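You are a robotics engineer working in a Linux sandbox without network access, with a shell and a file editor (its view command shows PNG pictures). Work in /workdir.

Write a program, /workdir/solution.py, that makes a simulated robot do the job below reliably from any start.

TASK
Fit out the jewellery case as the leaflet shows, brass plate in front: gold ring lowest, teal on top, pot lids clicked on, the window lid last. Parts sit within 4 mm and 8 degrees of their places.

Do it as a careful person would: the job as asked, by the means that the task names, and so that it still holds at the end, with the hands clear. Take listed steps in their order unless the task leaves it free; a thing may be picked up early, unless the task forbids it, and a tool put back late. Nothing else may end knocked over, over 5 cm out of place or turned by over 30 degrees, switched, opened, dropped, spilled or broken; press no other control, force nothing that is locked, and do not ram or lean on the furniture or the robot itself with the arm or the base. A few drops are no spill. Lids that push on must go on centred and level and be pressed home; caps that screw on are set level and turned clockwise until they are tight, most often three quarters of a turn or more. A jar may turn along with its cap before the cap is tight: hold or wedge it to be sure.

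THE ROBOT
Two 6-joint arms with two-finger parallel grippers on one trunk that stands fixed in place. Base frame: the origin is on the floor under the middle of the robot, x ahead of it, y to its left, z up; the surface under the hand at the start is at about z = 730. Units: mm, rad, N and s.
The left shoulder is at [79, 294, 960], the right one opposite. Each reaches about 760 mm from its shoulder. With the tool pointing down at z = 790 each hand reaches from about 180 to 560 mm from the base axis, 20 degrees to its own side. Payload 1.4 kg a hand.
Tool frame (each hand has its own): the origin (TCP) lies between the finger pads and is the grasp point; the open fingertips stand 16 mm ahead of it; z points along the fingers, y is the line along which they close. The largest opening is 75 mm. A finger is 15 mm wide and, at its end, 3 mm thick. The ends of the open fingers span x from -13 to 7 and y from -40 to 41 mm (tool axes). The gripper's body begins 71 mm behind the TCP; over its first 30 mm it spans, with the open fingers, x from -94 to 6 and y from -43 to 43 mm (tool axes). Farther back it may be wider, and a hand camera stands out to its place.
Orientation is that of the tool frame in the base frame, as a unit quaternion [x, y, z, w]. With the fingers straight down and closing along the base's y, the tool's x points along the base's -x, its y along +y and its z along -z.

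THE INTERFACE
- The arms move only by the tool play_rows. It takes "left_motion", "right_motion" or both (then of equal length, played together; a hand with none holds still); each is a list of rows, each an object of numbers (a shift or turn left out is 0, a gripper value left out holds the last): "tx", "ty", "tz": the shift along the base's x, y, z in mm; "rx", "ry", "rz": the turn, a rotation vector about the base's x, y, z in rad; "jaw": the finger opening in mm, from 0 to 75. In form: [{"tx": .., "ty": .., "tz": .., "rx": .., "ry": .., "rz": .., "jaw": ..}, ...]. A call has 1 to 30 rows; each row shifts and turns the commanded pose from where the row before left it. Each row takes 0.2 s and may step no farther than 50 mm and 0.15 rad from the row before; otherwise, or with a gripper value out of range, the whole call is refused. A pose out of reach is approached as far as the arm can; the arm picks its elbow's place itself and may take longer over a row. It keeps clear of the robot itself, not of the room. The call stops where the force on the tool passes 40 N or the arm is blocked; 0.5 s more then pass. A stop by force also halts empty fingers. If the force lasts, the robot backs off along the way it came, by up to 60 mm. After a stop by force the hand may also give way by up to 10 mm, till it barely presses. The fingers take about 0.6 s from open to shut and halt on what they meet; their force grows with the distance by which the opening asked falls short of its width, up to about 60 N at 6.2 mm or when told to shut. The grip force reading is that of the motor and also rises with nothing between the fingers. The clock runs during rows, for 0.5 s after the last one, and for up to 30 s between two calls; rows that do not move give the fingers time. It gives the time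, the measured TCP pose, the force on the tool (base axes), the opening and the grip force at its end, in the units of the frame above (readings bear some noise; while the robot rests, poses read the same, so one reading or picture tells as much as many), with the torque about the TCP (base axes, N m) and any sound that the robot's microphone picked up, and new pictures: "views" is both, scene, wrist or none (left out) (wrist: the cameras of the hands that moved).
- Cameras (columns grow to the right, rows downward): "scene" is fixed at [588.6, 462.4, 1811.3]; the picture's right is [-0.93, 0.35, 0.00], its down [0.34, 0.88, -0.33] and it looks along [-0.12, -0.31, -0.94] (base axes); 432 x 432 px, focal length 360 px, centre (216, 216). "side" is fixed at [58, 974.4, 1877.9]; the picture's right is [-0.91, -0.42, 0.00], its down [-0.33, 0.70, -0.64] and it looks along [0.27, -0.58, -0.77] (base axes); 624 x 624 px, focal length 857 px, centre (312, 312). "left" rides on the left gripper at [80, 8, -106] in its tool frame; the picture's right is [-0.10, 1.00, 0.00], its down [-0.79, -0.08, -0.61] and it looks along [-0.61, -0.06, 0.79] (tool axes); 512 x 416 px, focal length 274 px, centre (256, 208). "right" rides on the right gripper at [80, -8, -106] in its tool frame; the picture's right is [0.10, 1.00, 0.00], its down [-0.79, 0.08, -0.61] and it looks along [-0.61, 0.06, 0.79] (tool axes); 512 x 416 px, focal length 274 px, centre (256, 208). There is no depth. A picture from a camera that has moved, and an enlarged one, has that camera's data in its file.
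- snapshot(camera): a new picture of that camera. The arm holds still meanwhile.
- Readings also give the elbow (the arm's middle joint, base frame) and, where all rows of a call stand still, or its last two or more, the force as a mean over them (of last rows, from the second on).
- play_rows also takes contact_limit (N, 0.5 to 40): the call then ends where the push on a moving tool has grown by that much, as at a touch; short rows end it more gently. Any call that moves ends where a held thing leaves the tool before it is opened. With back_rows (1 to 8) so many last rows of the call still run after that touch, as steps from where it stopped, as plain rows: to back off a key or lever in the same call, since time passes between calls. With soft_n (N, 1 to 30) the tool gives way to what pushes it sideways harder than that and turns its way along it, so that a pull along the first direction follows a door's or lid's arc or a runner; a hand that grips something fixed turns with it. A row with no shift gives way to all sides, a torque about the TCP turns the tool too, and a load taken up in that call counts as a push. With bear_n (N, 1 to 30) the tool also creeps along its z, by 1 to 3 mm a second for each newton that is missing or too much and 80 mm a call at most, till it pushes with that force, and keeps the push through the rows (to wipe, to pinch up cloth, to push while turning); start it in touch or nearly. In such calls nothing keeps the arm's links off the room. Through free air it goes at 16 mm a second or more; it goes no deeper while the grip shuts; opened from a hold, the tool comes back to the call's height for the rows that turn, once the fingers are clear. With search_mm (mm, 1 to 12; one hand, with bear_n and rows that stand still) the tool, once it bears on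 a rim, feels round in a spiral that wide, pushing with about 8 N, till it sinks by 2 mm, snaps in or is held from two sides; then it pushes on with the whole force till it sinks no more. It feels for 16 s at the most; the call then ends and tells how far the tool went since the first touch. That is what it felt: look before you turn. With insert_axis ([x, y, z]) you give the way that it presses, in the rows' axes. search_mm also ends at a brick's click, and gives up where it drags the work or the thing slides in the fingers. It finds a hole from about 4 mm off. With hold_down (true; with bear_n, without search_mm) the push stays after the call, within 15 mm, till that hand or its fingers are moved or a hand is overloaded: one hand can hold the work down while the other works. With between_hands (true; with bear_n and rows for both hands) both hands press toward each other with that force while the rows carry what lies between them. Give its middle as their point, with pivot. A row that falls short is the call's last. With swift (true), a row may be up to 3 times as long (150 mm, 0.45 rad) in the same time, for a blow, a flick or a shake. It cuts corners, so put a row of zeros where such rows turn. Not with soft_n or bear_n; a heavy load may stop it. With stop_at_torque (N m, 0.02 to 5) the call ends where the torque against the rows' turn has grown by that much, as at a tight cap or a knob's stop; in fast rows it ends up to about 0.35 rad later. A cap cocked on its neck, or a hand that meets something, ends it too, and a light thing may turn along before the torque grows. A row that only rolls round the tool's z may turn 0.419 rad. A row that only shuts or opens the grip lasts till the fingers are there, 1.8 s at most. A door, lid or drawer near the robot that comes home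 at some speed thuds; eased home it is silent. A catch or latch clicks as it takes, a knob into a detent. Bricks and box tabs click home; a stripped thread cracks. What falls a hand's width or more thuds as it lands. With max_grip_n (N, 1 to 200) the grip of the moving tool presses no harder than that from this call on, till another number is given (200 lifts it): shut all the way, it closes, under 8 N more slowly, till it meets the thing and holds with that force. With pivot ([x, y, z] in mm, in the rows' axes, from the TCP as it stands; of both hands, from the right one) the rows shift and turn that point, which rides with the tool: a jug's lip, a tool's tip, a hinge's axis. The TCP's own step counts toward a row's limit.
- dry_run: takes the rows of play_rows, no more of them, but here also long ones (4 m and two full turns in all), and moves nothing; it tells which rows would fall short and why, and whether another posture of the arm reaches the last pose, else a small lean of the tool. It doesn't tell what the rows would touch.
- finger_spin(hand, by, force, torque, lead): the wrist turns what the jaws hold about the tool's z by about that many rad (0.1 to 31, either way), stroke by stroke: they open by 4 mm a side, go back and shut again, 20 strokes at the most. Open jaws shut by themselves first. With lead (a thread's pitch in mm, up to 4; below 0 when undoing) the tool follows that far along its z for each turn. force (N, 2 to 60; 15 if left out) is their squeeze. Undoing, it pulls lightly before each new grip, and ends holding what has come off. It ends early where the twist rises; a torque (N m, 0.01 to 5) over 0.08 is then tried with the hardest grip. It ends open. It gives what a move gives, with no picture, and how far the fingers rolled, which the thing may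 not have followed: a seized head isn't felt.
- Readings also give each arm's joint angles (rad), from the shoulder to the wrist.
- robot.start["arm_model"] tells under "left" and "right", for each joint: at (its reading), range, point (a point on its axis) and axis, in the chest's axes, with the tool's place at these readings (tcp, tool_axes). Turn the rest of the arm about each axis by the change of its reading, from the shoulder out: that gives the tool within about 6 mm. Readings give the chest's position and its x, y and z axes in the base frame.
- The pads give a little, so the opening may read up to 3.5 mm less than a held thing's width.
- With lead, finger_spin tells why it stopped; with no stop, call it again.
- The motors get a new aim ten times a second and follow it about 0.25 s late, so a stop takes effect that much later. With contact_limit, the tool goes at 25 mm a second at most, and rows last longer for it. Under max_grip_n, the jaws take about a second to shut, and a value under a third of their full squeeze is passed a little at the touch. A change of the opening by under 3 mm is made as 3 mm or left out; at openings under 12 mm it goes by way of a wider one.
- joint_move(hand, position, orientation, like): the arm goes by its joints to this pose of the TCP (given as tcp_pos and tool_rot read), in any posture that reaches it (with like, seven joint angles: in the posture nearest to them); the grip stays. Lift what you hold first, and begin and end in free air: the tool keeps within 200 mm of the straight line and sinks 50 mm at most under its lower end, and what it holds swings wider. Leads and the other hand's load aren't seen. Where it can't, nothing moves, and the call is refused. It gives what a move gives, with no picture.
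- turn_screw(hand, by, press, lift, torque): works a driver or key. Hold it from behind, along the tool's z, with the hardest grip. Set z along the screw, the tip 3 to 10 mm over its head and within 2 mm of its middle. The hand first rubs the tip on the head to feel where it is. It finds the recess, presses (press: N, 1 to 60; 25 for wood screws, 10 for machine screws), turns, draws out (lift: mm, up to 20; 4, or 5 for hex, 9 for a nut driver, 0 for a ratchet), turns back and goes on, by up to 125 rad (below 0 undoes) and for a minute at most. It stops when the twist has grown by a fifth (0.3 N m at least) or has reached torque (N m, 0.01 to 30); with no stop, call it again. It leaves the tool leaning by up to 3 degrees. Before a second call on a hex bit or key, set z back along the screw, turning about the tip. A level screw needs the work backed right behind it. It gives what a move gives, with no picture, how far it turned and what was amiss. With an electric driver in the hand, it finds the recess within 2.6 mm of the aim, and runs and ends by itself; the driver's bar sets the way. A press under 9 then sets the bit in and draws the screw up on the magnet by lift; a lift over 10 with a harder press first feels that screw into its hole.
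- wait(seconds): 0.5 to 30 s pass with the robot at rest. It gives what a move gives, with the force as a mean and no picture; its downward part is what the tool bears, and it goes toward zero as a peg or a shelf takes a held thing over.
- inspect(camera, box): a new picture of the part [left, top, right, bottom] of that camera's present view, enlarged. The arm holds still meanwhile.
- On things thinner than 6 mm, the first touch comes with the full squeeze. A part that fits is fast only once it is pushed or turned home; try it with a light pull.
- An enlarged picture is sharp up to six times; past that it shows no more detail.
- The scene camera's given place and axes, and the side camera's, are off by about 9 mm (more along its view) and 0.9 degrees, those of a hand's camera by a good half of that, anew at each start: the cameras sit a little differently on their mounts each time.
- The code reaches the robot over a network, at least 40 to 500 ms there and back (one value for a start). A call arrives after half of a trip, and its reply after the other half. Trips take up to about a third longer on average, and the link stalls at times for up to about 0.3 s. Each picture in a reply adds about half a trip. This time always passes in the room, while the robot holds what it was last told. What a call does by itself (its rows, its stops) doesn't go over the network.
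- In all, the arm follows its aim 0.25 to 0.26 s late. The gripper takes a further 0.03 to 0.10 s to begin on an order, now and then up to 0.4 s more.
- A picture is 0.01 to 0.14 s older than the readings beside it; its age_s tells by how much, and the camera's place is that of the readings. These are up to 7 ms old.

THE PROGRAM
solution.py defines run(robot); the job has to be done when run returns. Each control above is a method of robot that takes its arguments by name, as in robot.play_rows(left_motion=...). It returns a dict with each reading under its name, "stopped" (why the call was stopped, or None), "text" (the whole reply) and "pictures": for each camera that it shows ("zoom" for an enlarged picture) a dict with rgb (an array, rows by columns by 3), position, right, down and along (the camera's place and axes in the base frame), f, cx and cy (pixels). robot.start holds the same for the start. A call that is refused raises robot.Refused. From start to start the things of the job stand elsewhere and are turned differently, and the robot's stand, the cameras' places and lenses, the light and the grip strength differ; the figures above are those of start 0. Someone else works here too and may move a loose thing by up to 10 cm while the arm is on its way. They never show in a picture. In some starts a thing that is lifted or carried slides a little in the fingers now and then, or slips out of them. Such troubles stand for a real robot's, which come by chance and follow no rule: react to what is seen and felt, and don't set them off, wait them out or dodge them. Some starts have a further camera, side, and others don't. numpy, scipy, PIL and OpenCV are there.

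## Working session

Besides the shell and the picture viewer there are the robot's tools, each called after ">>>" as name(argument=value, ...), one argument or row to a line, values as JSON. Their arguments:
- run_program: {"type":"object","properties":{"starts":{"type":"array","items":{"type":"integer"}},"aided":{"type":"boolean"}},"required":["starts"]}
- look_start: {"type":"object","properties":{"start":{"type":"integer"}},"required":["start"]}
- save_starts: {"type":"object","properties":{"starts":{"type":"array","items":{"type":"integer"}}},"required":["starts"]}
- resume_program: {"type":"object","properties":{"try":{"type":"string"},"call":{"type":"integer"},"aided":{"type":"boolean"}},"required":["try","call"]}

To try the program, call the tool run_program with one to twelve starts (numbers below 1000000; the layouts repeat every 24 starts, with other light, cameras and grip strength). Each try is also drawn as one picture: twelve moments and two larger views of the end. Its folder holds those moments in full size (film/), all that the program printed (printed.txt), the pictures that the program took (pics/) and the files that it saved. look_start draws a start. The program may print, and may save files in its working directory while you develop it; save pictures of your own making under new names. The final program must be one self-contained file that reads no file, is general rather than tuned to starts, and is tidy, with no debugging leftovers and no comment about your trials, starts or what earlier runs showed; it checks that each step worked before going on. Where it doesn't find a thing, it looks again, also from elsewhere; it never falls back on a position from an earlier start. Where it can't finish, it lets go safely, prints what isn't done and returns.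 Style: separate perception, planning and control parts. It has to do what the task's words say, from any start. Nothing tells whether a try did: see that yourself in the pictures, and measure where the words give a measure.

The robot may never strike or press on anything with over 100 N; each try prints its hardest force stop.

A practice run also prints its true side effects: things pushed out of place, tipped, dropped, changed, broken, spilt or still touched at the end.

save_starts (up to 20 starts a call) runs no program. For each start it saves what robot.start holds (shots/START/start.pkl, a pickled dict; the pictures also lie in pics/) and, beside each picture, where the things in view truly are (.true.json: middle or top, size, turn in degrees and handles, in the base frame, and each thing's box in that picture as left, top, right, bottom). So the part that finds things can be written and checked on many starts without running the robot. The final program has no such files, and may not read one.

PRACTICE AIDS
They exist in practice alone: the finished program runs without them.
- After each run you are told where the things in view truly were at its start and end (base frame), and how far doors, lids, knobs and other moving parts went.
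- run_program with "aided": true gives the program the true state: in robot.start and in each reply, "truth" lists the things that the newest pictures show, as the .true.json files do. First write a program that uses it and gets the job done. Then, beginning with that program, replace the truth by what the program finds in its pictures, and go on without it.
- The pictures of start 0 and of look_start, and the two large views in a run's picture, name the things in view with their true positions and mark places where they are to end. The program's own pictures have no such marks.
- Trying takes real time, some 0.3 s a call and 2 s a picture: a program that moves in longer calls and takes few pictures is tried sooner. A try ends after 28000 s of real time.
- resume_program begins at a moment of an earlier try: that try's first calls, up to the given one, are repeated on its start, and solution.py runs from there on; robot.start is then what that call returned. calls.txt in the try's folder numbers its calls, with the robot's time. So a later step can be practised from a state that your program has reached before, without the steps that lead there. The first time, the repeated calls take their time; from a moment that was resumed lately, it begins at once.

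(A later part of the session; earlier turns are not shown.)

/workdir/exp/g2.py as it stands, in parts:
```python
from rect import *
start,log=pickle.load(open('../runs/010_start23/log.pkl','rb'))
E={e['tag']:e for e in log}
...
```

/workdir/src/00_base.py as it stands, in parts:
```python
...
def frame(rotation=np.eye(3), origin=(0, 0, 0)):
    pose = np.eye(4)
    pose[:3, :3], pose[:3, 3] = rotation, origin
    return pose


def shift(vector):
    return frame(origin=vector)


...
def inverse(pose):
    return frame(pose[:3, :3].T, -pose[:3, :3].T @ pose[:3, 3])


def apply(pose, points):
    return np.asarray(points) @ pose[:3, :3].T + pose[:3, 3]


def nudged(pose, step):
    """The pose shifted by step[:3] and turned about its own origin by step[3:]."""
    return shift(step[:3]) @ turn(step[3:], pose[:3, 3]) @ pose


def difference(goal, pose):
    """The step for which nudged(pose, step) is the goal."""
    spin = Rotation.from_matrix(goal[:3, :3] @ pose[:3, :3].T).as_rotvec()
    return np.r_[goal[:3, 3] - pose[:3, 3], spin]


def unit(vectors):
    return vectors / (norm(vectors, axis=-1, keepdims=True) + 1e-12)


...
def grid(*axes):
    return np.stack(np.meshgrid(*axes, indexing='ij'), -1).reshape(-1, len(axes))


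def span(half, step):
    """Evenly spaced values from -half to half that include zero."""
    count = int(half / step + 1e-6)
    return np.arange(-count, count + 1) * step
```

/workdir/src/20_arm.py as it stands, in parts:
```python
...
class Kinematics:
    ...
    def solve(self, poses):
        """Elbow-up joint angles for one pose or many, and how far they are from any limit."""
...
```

```bash
cd /workdir; cat > src/10_shapes.py <<'E'

# ============================================================================ models of the things

class Shape:
    """A rigid shape with its origin in the middle of its foot.

    Its solid is a union of rounded blocks and of tubes about z. What a camera can see of it is
    listed as ridges: points along a line, the line's direction, and the radius with which the
    surface curves round that line (zero for a sharp edge).
    """

    STEP = 2.0

    def __init__(self):
        self.blocks, self.tubes = [], []
        self.ridges = np.zeros((0, 7))

    def _add(self, points, tangents, radius):
        points, tangents = np.broadcast_arrays(np.atleast_2d(points), np.atleast_2d(tangents))
        self.ridges = np.vstack([self.ridges, np.c_[points, unit(tangents), np.full(len(points), radius)]])
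        return self

    def line(self, *corners, radius=0.0):
        for a, b in itertools.pairwise(np.array(corners, float)):
            count = max(1, int(norm(b - a) / self.STEP))
            self._add(a + np.outer(np.arange(count) + 0.5, b - a) / count, b - a, radius)
        return self

    def arc(self, centre, size, first=X, second=Y, angle=2 * np.pi, radius=0.0):
        count = max(8, int(size * angle / self.STEP * 1.5))
        angles = (np.arange(count)[:, None] + 0.5) * angle / count
        return self._add(centre + size * (np.cos(angles) * first + np.sin(angles) * second),
                         np.cos(angles) * second - np.sin(angles) * first, radius)

    def circle(self, size, z, radius=0.0):
        return self.arc(Z * z, size, radius=radius)

    def ball(self, centre, radius):
        return self._add(centre, grid(*[span(1, 1)] * 3)[14:], radius)

    def rectangle(self, x, y, z):
        return self.line((-x, -y, z), (x, -y, z), (x, y, z), (-x, y, z), (-x, -y, z))

    def block(self, low, high, radius=0.0, edges=False):
        low, high = np.minimum(low, high) + radius, np.maximum(low, high) - radius
        self.blocks.append(((low + high) / 2, (high - low) / 2, radius))
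        if edges:
            corners = grid(*zip(low, high))
            for a, b in itertools.combinations(corners, 2):
                if np.count_nonzero(a - b) == 1:
                    self.line(a, b, radius=radius)
            for corner in corners if radius else ():
                self.ball(corner, radius)
        return self

    def tube(self, inner, outer, bottom, top):
        self.tubes.append((inner or -outer, outer, bottom, top))
        return self.line(Z * bottom, Z * top, radius=outer)

    def bounds(self):
        corners = [centre + sign * (half + radius) for centre, half, radius in self.blocks for sign in (-1, 1)]
        corners += [corner for _, r, low, high in self.tubes for corner in ((-r, -r, low), (r, r, high))]
        return np.min(corners, axis=0), np.max(corners, axis=0)

    def distance(self, points):
        """Signed distance of points from the solid."""
        nearest = np.full(points.shape[:-1], np.inf)
        for centre, half, radius in self.blocks:
            nearest = np.minimum(nearest, _box_distance(np.abs(points - centre) - half) - radius)
        if self.tubes:
            flat = np.stack([norm(points[..., :2], axis=-1), points[..., 2]], -1)
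            for inner, outer, bottom, top in self.tubes:
                beyond = np.maximum((inner, bottom) - flat, flat - (outer, top))
                nearest = np.minimum(nearest, _box_distance(beyond))
        return nearest


def _box_distance(beyond):
    outside = np.maximum(beyond, 0)
    return np.sqrt(np.einsum('...i,...i', outside, outside)) + np.minimum(beyond.max(-1), 0)


class Body:
    """A shape at a pose."""

    def __init__(self, shape, pose):
        self.shape, self.pose = shape, pose
        self.low, self.high = shape.bounds()

    def distance(self, points, within):
        """Signed distance of points from the body; exact only for those that are within a margin."""
        local = apply(inverse(self.pose), points)
        near = ((local > self.low - within) & (local < self.high + within)).all(-1)
        out = np.full(near.shape, float(within))
        out[near] = np.minimum(self.shape.distance(local[near]), within)
        return out


class Gripper:
    """The hand at one opening, in the tool frame."""

    # Along a finger: z, x of its back edge, and its inner and outer face beyond half the opening.
    PROFILE = np.array([[-71, -94, 2.7, 26], [-54, -94, 2.7, 25.5], [-50, -80, 2.5, 24], [-40, -60, 2.0, 19.7],
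                        [-24, -42, 1.2, 13], [-10, -29, 0.5, 7.3], [0, -20, 0, 5.7], [16, -5.5, 0, 3]])
    FRONT, TIP = 6.0, 16.0

    def __init__(self, gap):
        self.gap = gap

    def bounds(self):
        return np.array([-94, -66, -150]), np.array([self.FRONT, 66, self.TIP])

    def distance(self, points):
        x, y, z = np.moveaxis(points, -1, 0)
        back, inner, outer = (np.interp(z, self.PROFILE[:, 0], column) for column in self.PROFILE.T[1:])
        side = np.abs(y) - self.gap / 2
        fingers = np.max([x - self.FRONT, back - x, z - self.TIP, -72 - z, inner - side, side - outer], axis=0)
        housing = np.max([x - self.FRONT, -94 - x, z + 53, np.abs(y) - 45], axis=0)
        return np.minimum(fingers, housing)

E
cat > src/30_view.py <<'E'

# ============================================================================ perception

Outline = namedtuple('Outline', 'points pixels normals index')
Fit = namedtuple('Fit', 'pose support count information')

OPPONENT = np.array([[0.33, 0.34, 0.33], [0.8, -0.8, 0], [0.35, 0.35, -0.7]], np.float32)
RAY = np.r_[0.7, 1.5, 2.5, np.arange(4, 60, 2.0), np.arange(60, 200, 3.0)]


def _edge_weight(contrast):
    return contrast ** 2 / (contrast ** 2 + 0.05 ** 2)


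class View:
    """One picture, the pose of its camera, and the hand that is in its foreground."""

    def __init__(self, picture, camera, hand):
        self.rgb, self.camera, self.hand = picture['rgb'], camera, hand
        self.focal, self.centre = picture['f'], np.array([picture['cx'], picture['cy']]) - 0.5
        self.size = np.array(self.rgb.shape[1::-1])
        self.channels = self.rgb.astype(np.float32) @ OPPONENT.T
        self._edge_maps = {}

    def project(self, points):
        local = apply(inverse(self.camera), points)
        return self.focal * local[..., :2] / np.maximum(local[..., 2:], 1.0) + self.centre

    def sees(self, points, others=(), border=5):
        """Which points are in the picture and not hidden by the hand or other bodies."""
        pixels = self.project(points)
        seen = ((pixels > border) & (pixels < self.size - border - 1)).all(-1)
        for body, margin in [*((body, -0.25) for body in others), *([(self.hand, 1.2)] if self.hand else [])]:
            way = self.camera[:3, 3] - points[seen]
            length = norm(way, axis=-1, keepdims=True)
            rays = points[seen, None] + np.minimum(RAY, length - 20)[..., None] * (way / length)[:, None]
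            seen[seen] = body.distance(rays, 2).min(-1, initial=2) > margin
        return seen

    def outline(self, shape, pose, others=(), spacing=4.0, solid=True):
        """Evenly spread points on the edges that a shape would show at a pose."""
        spine, along, radius = apply(pose, shape.ridges[:, :3]), shape.ridges[:, 3:6] @ pose[:3, :3].T, shape.ridges[:, 6:]
        index = np.r_[np.arange(len(spine)), np.flatnonzero(radius)]
        sign = np.where(np.arange(len(index)) < len(spine), 1, -1)[:, None]
        spine, along, radius = spine[index], along[index], radius[index]
        sight = self.camera[:3, 3] - spine
        across = np.cross(sight, along)
        sine = np.minimum(radius / (norm(across, axis=1, keepdims=True) + 1e-9), 1)
        points = spine + radius * (sign * unit(across) * np.sqrt(1 - sine ** 2) + np.cross(along, unit(across)) * sine)
        pixels = self.project(points)
        heading = unit(self.project(points + 0.1 * along) - pixels)
        cells = np.c_[pixels // spacing, np.arctan2(heading[:, 1], heading[:, 0]) % np.pi // 0.8]
        keep = np.flatnonzero(norm(across, axis=1) > 0.2 * norm(sight, axis=1))
        keep = keep[self.sees(points[keep], [Body(shape, pose)] * solid + list(others))]
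        keep = keep[np.unique(cells[keep], axis=0, return_index=True)[1]]
        return Outline(points[keep], pixels[keep], heading[keep, ::-1] * [-1, 1], index[keep])

    def edges_near(self, pixels, normals, reach):
        """The four clearest edges on a line through each pixel: their offsets and weights."""
        steps = np.arange(-reach - 3, reach + 3.01, 0.5)
        profile = 0
        for aside in (-1.5, 0, 1.5):
            at = (pixels + aside * normals[:, ::-1] * [-1, 1])[:, None] + steps[:, None] * normals[:, None]
            profile += cv2.remap(self.channels, at.astype(np.float32), None, cv2.INTER_CUBIC,
                                 borderMode=cv2.BORDER_REPLICATE) / 3
        slope = 2 * norm(gaussian_filter1d(profile, 1.2, axis=1, order=1), axis=2)
        contrast = slope / (gaussian_filter1d(profile[..., 0], 3, axis=1) + 25)
        peaks = np.zeros(slope.shape, bool)
        peaks[:, 5:-5] = (slope[:, 5:-5] >= slope[:, 4:-6]) & (slope[:, 5:-5] > slope[:, 6:-4])
        contrast *= peaks & (contrast > 0.015)
        row, best = np.arange(len(slope))[:, None], np.argsort(-contrast, axis=1)[:, :4].clip(1, len(steps) - 2)
        before, top, after = (slope[row, best + k] for k in (-1, 0, 1))
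        fraction = ((before - after) / np.minimum(before - 2 * top + after, -1e-6)).clip(-1, 1)
        return steps[best] + fraction / 4, _edge_weight(contrast[row, best])

    def sensitivity(self, points, normals, pivot):
        """How far outline points move along their normals when the body is nudged about a pivot."""
        local = apply(inverse(self.camera), points)
        depth = local[:, 2:]
        pull = np.c_[normals, -np.sum(normals * local[:, :2], axis=1, keepdims=True) / depth] * self.focal / depth
        pull = pull @ self.camera[:3, :3].T
        return np.c_[pull, np.cross(points - pivot, pull)]

    def edge_maps(self, blur):
        """For eight directions, how clearly an edge faces that way at each pixel."""
        if blur not in self._edge_maps:
            smooth = cv2.GaussianBlur(self.channels, (0, 0), blur)
            dx, dy = cv2.Sobel(smooth, -1, 1, 0) / 8, cv2.Sobel(smooth, -1, 0, 1) / 8
            slopes = np.array([norm(dx * np.cos(a) + dy * np.sin(a), axis=2) for a in np.arange(8) * np.pi / 8])
            clear = np.tanh((slopes - np.roll(slopes, 4, axis=0)) * blur / (smooth[..., 0] + 25) / 0.07)
            clear[:, [0, -1]] = clear[:, :, [0, -1]] = 0
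            self._edge_maps[blur] = np.maximum(clear, -0.3).astype(np.float32)
        return self._edge_maps[blur]

    def match(self, outline, offsets, blur):
        """How well the outline lies on edges when it is shifted by each of the offsets."""
        pixels = self.project(outline.points + offsets[:, None]).round().clip(0, self.size - 1).astype(int)
        direction = (np.arctan2(outline.normals[:, 1], outline.normals[:, 0]) * 8 / np.pi).round().astype(int) % 8
        return self.edge_maps(blur)[direction, pixels[..., 1], pixels[..., 0]].sum(1)


def belief(sigmas, pose=np.eye(4)):
    """The information matrix of a pose that is known to within sigmas along and about the axes of a frame."""
    axes = np.kron(np.eye(2), pose[:3, :3])
    return axes @ np.diag(np.array(sigmas, float) ** -2) @ axes.T


def refine(view, shape, pose, prior, others=(), expected=None, reaches=(7, 4, 3, 2.5), solid=True):
    """Pull a shape's outline onto the edges in a picture, held toward the expected pose by a prior."""
    expected = pose if expected is None else expected
    for reach in reaches:
        outline = view.outline(shape, pose, others, solid=solid)
        if len(outline.points) < 8:
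            return Fit(pose, 0.0, 0, np.zeros((6, 6)))
        offsets, weights = view.edges_near(outline.pixels, outline.normals, reach)
        rows = view.sensitivity(outline.points, outline.normals, pose[:3, 3])
        sigma, step, back = reach / 2 - 0.55, np.zeros(6), difference(expected, pose)
        for _ in range(8):
            agreement = weights * np.exp(-0.5 * ((offsets - (rows @ step)[:, None]) / sigma) ** 2)
            share = agreement / (agreement.sum(1, keepdims=True) + 0.15)
            information = rows.T @ (rows * share.sum(1, keepdims=True)) / (2 * sigma) ** 2
            step = np.linalg.solve(information + prior, rows.T @ (share * offsets).sum(1) / (2 * sigma) ** 2 + prior @ back)
        pose = nudged(pose, step)
    return Fit(pose, agreement.max(1).mean(), len(rows), information)


def sweep(view, shape, poses, offsets, others=(), blur=1.5, keep=5):
    """The best few distinct combinations of the given poses and offsets, with their scores."""
    found = []
    for pose in poses:
        outline = view.outline(shape, pose, others, spacing=5.0)
        scores = view.match(outline, offsets, blur) / (len(outline.points) + 12)
        apart = 3 * blur * norm(pose[:3, 3] - view.camera[:3, 3]) / view.focal
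        for _ in range(keep):
            best = scores.argmax()
            found.append((scores[best], shift(offsets[best]) @ pose))
            scores[norm(offsets - offsets[best], axis=1) < apart] = -1
    return sorted(found, key=lambda item: -item[0])[:keep]

E
cat > dev/lib.py <<'E'
import glob,pickle,sys,time,json
for _f in sorted(glob.glob('/workdir/src/*.py')): exec(compile(open(_f).read(),_f,'exec'))
np.set_printoptions(precision=2,suppress=True,linewidth=200)
def draw(view,items,k=2,box=None):
    im=cv2.resize(np.ascontiguousarray(view.rgb[:,:,::-1]),None,fx=k,fy=k,interpolation=cv2.INTER_CUBIC)
    for o in items:
        for p in (o.pixels if hasattr(o,'pixels') else o): cv2.circle(im,tuple(int(round(((c+.5)*k-.5)*16)) for c in p),14,(0,255,255),-1,cv2.LINE_AA,4)
    if box is not None:
        b=(np.array(box)*k).astype(int).clip(0);im=im[b[1]:b[3],b[0]:b[2]]
    return im
def mont(ims,cols,f='/workdir/tmp/m.png',w=None):
    if w: ims=[cv2.resize(i,(w,max(1,i.shape[0]*w//i.shape[1])),interpolation=cv2.INTER_AREA if w<i.shape[1] else cv2.INTER_CUBIC) for i in ims]
    H=max(i.shape[0] for i in ims);W=max(i.shape[1] for i in ims)
    ims=[np.pad(i,((0,H-i.shape[0]+2),(0,W-i.shape[1]+2),(0,0))) for i in ims]
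    while len(ims)%cols: ims.append(ims[0]*0)
    cv2.imwrite(f,np.vstack([np.hstack(ims[i:i+cols]) for i in range(0,len(ims),cols)]))
def label(im,t):
    im=np.ascontiguousarray(im);cv2.putText(im,t,(3,14),0,.5,(0,0,0),3);cv2.putText(im,t,(3,14),0,.5,(255,255,255),1);return im
E
cat > dev/fing.py <<'E'
exec(open('/workdir/dev/lib.py').read())
M0=frame(Rotation.from_matrix(np.array([[-.098,-.787,-.609],[.995,-.077,-.06],[0,-.612,.791]])).as_matrix(),[79.7,7.9,-106])
def flip(p,side):
    return dict(p,rgb=p['rgb'] if side=='left' else np.ascontiguousarray(p['rgb'][:,::-1]))
def fshape(gap,outer,inner):
    s=Shape()
    for sg in(1,-1):
        s.line(*[(6,sg*(gap/2+t),z) for z,t in outer])
        if sg*8<gap/2-3: s.line(*[(x,sg*(gap/2+t),z) for z,x,t in inner])
    s.block((0,0,0),(1,1,1));return s
outer=[(16,3),(0,5.7),(-10,7.3),(-30,15.5),(-48,23)];inner=[(16,-5.5,0),(0,-20,0),(-10,-29,.5),(-24,-42,1.2),(-40,-60,2)]
if __name__=='__main__':
  ims=[]
  for st in range(6):
    s=pickle.load(open(f'shots/{st}/start.pkl','rb'))
    for side in('left','right'):
        v=View(flip(s['pictures'][side],side),M0,None);sh=fshape(s[side+'_finger_gap'],outer,inner)
        ims.append(draw(v,[v.outline(sh,np.eye(4),solid=False)],1.3,(30,140,512,340)))
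  mont(ims,3)
E
python dev/fing.py
```

```text
(no output)
```

View /workdir/tmp/m.png

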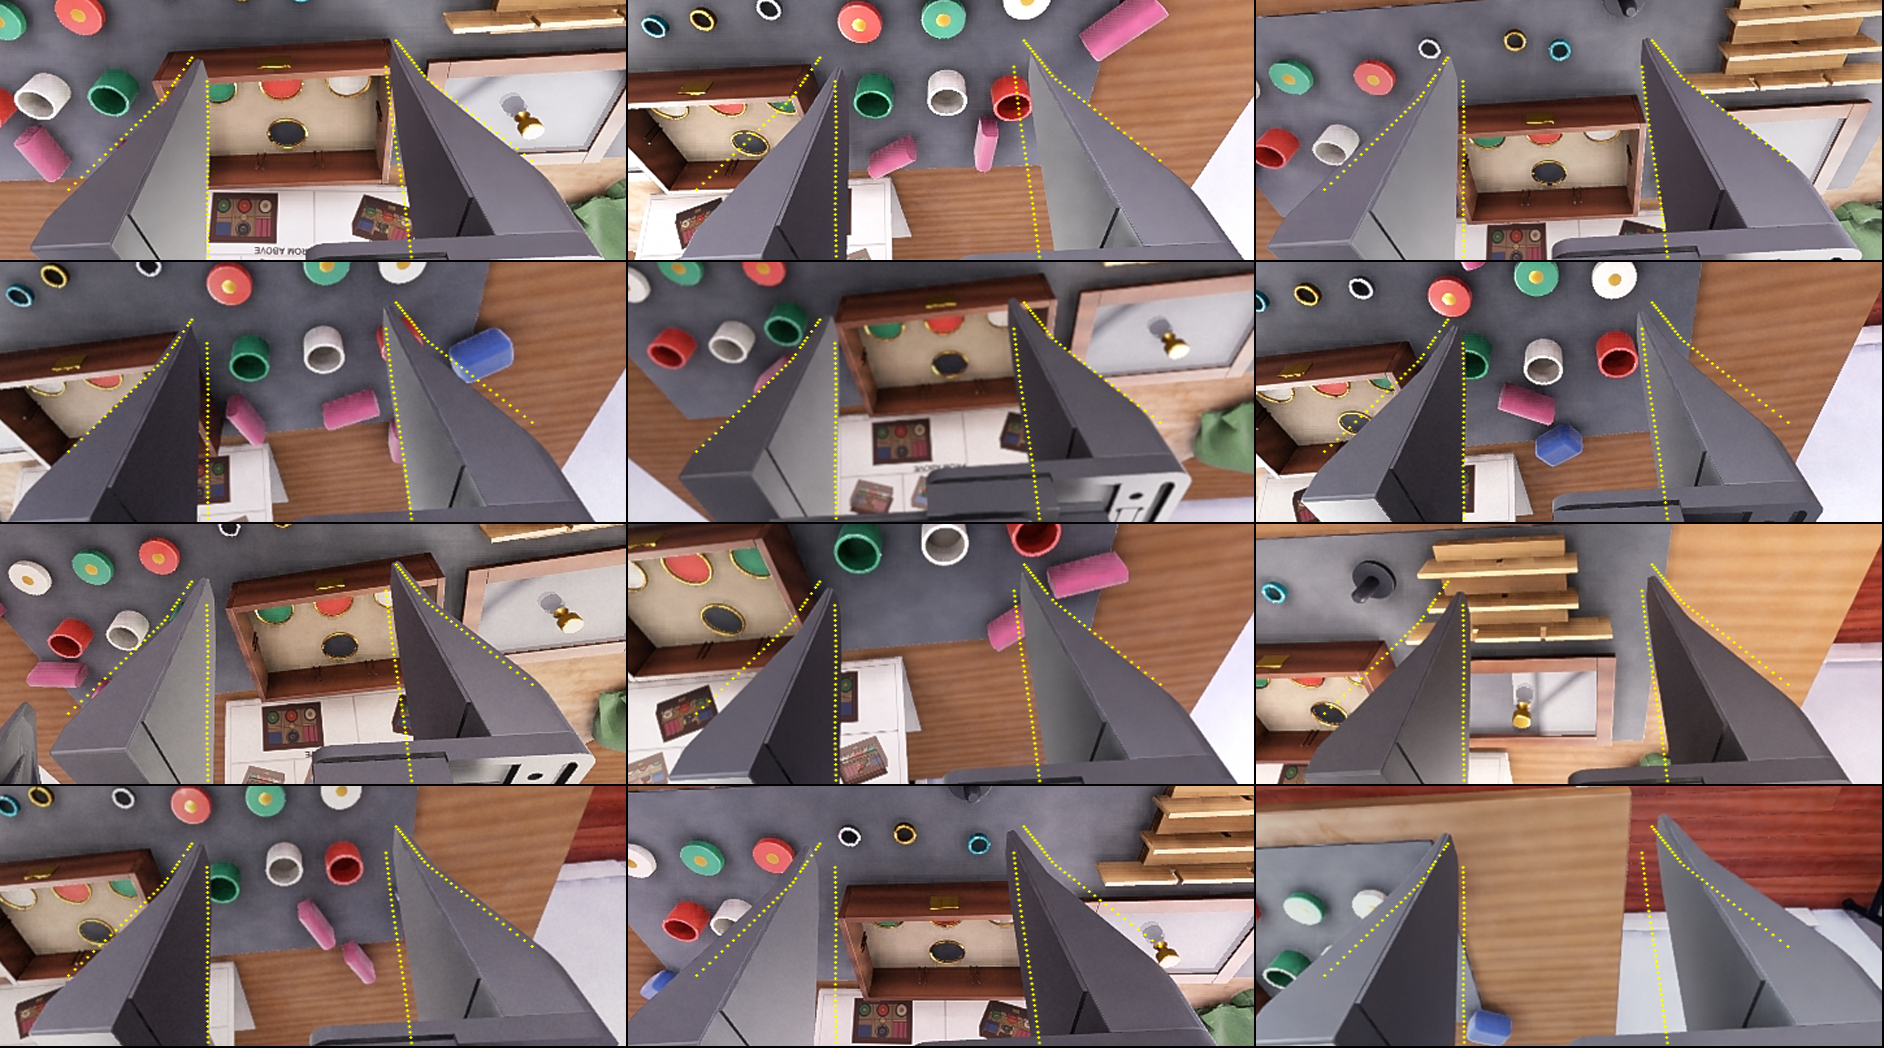

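```bash
cd /workdir; cat >> dev/lib.py <<'E'
def bundle(make,x0,xsig,groups,iters=4,reach=3,solid=True,log=print):
    """groups: list of dict(views=[(view,arg,others)],pose,expected,prior); make(x,arg)->Shape"""
    x=np.array(x0,float);n=len(x);xsig=np.array(xsig,float)
    for it in range(iters):
        rc=reach[it] if np.ndim(reach) else reach
        H=np.diag(xsig**-2);b=H@(np.array(x0)-x);parts=[];res=[]
        for g in groups:
            A=[];T=[];W=[]
            for v,arg,others in g['views']:
                o=v.outline(make(x,arg),g['pose'],others,solid=solid)
                if len(o.points)<5: continue
                off,w=v.edges_near(o.pixels,o.normals,rc);sg=rc/2-.55
                ag=w*np.exp(-.5*(off/sg)**2);sh=ag/(ag.sum(1,keepdims=True)+.15);ww=sh.sum(1);t=(sh*off).sum(1)/(ww+1e-9)
                Jp=v.sensitivity(o.points,o.normals,g['pose'][:3,3]);Jx=np.zeros((len(t),n))
                for k in range(n):
                    xx=x.copy();xx[k]+=1e-3;o2=v.outline(make(xx,arg),g['pose'],others,solid=solid)
                    d=o2.pixels[None]-o.pixels[:,None];j=norm(d,axis=2).argmin(1);d=d[np.arange(len(j)),j]
                    Jx[:,k]=np.where(norm(d,axis=1)<.05,(d*o.normals).sum(1)/1e-3,0)
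                A.append(np.c_[Jx,Jp]);T.append(t);W.append(ww);res.append((t,ww))
            if not A: parts.append(None);continue
            A=np.vstack(A);T=np.concatenate(T);W=np.concatenate(W)/1.4**2
            N=A.T@(A*W[:,None]);r=A.T@(W*T);N[n:,n:]+=g['prior'];r[n:]+=g['prior']@difference(g['expected'],g['pose'])
            Ci=np.linalg.inv(N[n:,n:]);H+=N[:n,:n]-N[:n,n:]@Ci@N[n:,:n];b+=r[:n]-N[:n,n:]@Ci@r[n:];parts.append((Ci,N[n:,:n],r[n:]))
        dx=np.linalg.solve(H,b);x+=dx
        for g,p in zip(groups,parts):
            if p: g['pose']=nudged(g['pose'],p[0]@(p[2]-p[1]@dx))
        t=np.concatenate([r[0] for r in res]);w=np.concatenate([r[1] for r in res])
        log(it,'rms',round(np.sqrt((w*t*t).sum()/w.sum()),3),'w',round(w.mean(),2),x)
    log('sd',np.sqrt(np.diag(np.linalg.inv(H))))
    return x
E
cat > dev/fing2.py <<'E'
exec(open('/workdir/dev/fing.py').read().split("if __name__")[0])
ZO=[14,6,-2,-9,-16,-26,-38];ZI=[8,-2,-14,-28]
def make(x,gap):
    s=Shape();tip=x[0];to=x[1:8];xi=x[8:13];tf=x[13:15]
    for sg in(1,-1):
        y=lambda t:sg*(gap/2+t)
        s.line(*[(6,y(t),z) for z,t in zip(ZO,to)])
        s.line((6,y(.3),tip),(6,y(2.5),tip))
        if gap>25:
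            s.line((6,y(0),tip),(xi[0],y(0),tip),*[(a,y(np.interp(z,[-40,0],[2,0])),z) for z,a in zip(ZI,xi[1:])])
            s.line((6,y(tf[0]),0),(6,y(tf[1]),-38))
    return s.block((0,0,0),(1,1,1))
x0=np.r_[16,np.interp(ZO,[-54,-30,-10,0,16],[25.5,15.5,7.3,5.7,3]),-5.5,np.interp(ZI,[-40,-24,16],[-60,-42,-5.5]),0,2]
prior=belief([3,3,4.5,.012,.012,.012],M0)
groups=[];sh=make(x0,75)
def add(views):
    v,gap,_=views[0];sh=make(x0,gap);best=None
    o=v.outline(sh,np.eye(4),solid=False);off=grid(span(8,1),span(8,1),span(9,3))@M0[:3,:3].T
    m=v.match(o,off,1.5);P=shift(off[m.argmax()])
    f=refine(v,sh,P,prior,expected=np.eye(4),solid=False)
    if f.support>.45: groups.append(dict(views=views,pose=f.pose,expected=np.eye(4),prior=prior))
    return f.support
S=[]
for st in range(24):
    s=pickle.load(open(f'shots/{st}/start.pkl','rb'))
    for side in('left','right'): S.append(add([(View(flip(s['pictures'][side],side),M0,None),s[side+'_finger_gap'],())]))
s,log=pickle.load(open('runs/010_start23/log.pkl','rb'))
for side in('left','right'):
    add([(View(flip(e['r']['pictures'][side],side),M0,None),e['r'][side+'_finger_gap'],()) for e in log if e['tag']=='jaw' and e['side']==side])
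print(np.array(S),len(groups))
x=bundle(make,x0,[.3]+[2]*7+[3]*5+[1,1],groups,iters=8,reach=[5,5,4,4,3,3,2.5,2.5],solid=False)
D=np.array([difference(inverse(g['pose'])@M0,M0) for g in groups]);D=np.c_[D[:,:3]@M0[:3,:3],D[:,3:]@M0[:3,:3]*1e3];print(D.mean(0),D.std(0))
ims=[draw(v,[v.outline(make(x,gap),g['pose'],solid=False)],2,(60,140,460,320)) for g in groups[:2]+groups[-2:] for v,gap,_ in g['views'][:6:2]]
mont(ims,2)
E
time python dev/fing2.py
```

```text
[0.74 0.69 0.68 0.73 0.73 0.7  0.77 0.74 0.76 0.71 0.71 0.45 0.7  0.76 0.73 0.74 0.68 0.72 0.77 0.67 0.68 0.39 0.76 0.78 0.75 0.77 0.7  0.76 0.76 0.7  0.78 0.57 0.69 0.64 0.78 0.76 0.72 0.75 0.71
 0.63 0.67 0.69 0.74 0.69 0.68 0.72 0.61 0.7 ] 48
0 rms 0.662 w 0.86 [ 15.81   2.82   4.43   5.87   7.     9.5   13.7   18.64  -6.17 -13.76 -21.7  -32.06 -44.16   0.31   2.51]
1 rms 0.479 w 0.86 [ 15.79   2.6    4.34   5.82   6.96   9.39  13.62  18.52  -6.3  -13.91 -21.69 -32.01 -43.92   0.41   2.72]
2 rms 0.382 w 0.85 [ 15.82   2.67   4.35   5.8    6.9    9.34  13.55  18.49  -5.96 -13.62 -21.47 -31.72 -43.55   0.4    2.77]
3 rms 0.373 w 0.85 [ 15.84   2.69   4.35   5.79   6.89   9.34  13.54  18.48  -5.95 -13.57 -21.45 -31.71 -43.49   0.38   2.8 ]
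4 rms 0.349 w 0.83 [ 15.82   2.84   4.37   5.82   6.9    9.34  13.55  18.51  -5.62 -13.2  -21.21 -31.39 -43.19   0.3    2.79]
5 rms 0.329 w 0.83 [ 15.82   2.9    4.39   5.85   6.93   9.36  13.57  18.54  -5.55 -13.07 -21.14 -31.31 -43.1    0.25   2.77]
6 rms 0.313 w 0.81 [ 15.8    2.99   4.46   5.93   7.01   9.44  13.65  18.63  -5.29 -12.81 -20.94 -31.06 -42.87   0.19   2.77]
7 rms 0.291 w 0.81 [ 15.8    3.04   4.51   5.97   7.05   9.5   13.71  18.68  -5.17 -12.7  -20.85 -30.96 -42.76   0.18   2.74]
sd [0.24 0.12 0.1  0.09 0.11 0.14 0.15 0.16 0.39 0.34 0.27 0.26 0.29 0.06 0.07]
[ 0.37  0.22  1.43  0.55 -1.46 -0.3 ] [3.44 3.07 4.68 3.75 5.84 5.32]
real	0m27.106s
user	0m26.002s
sys	0m1.195s
```

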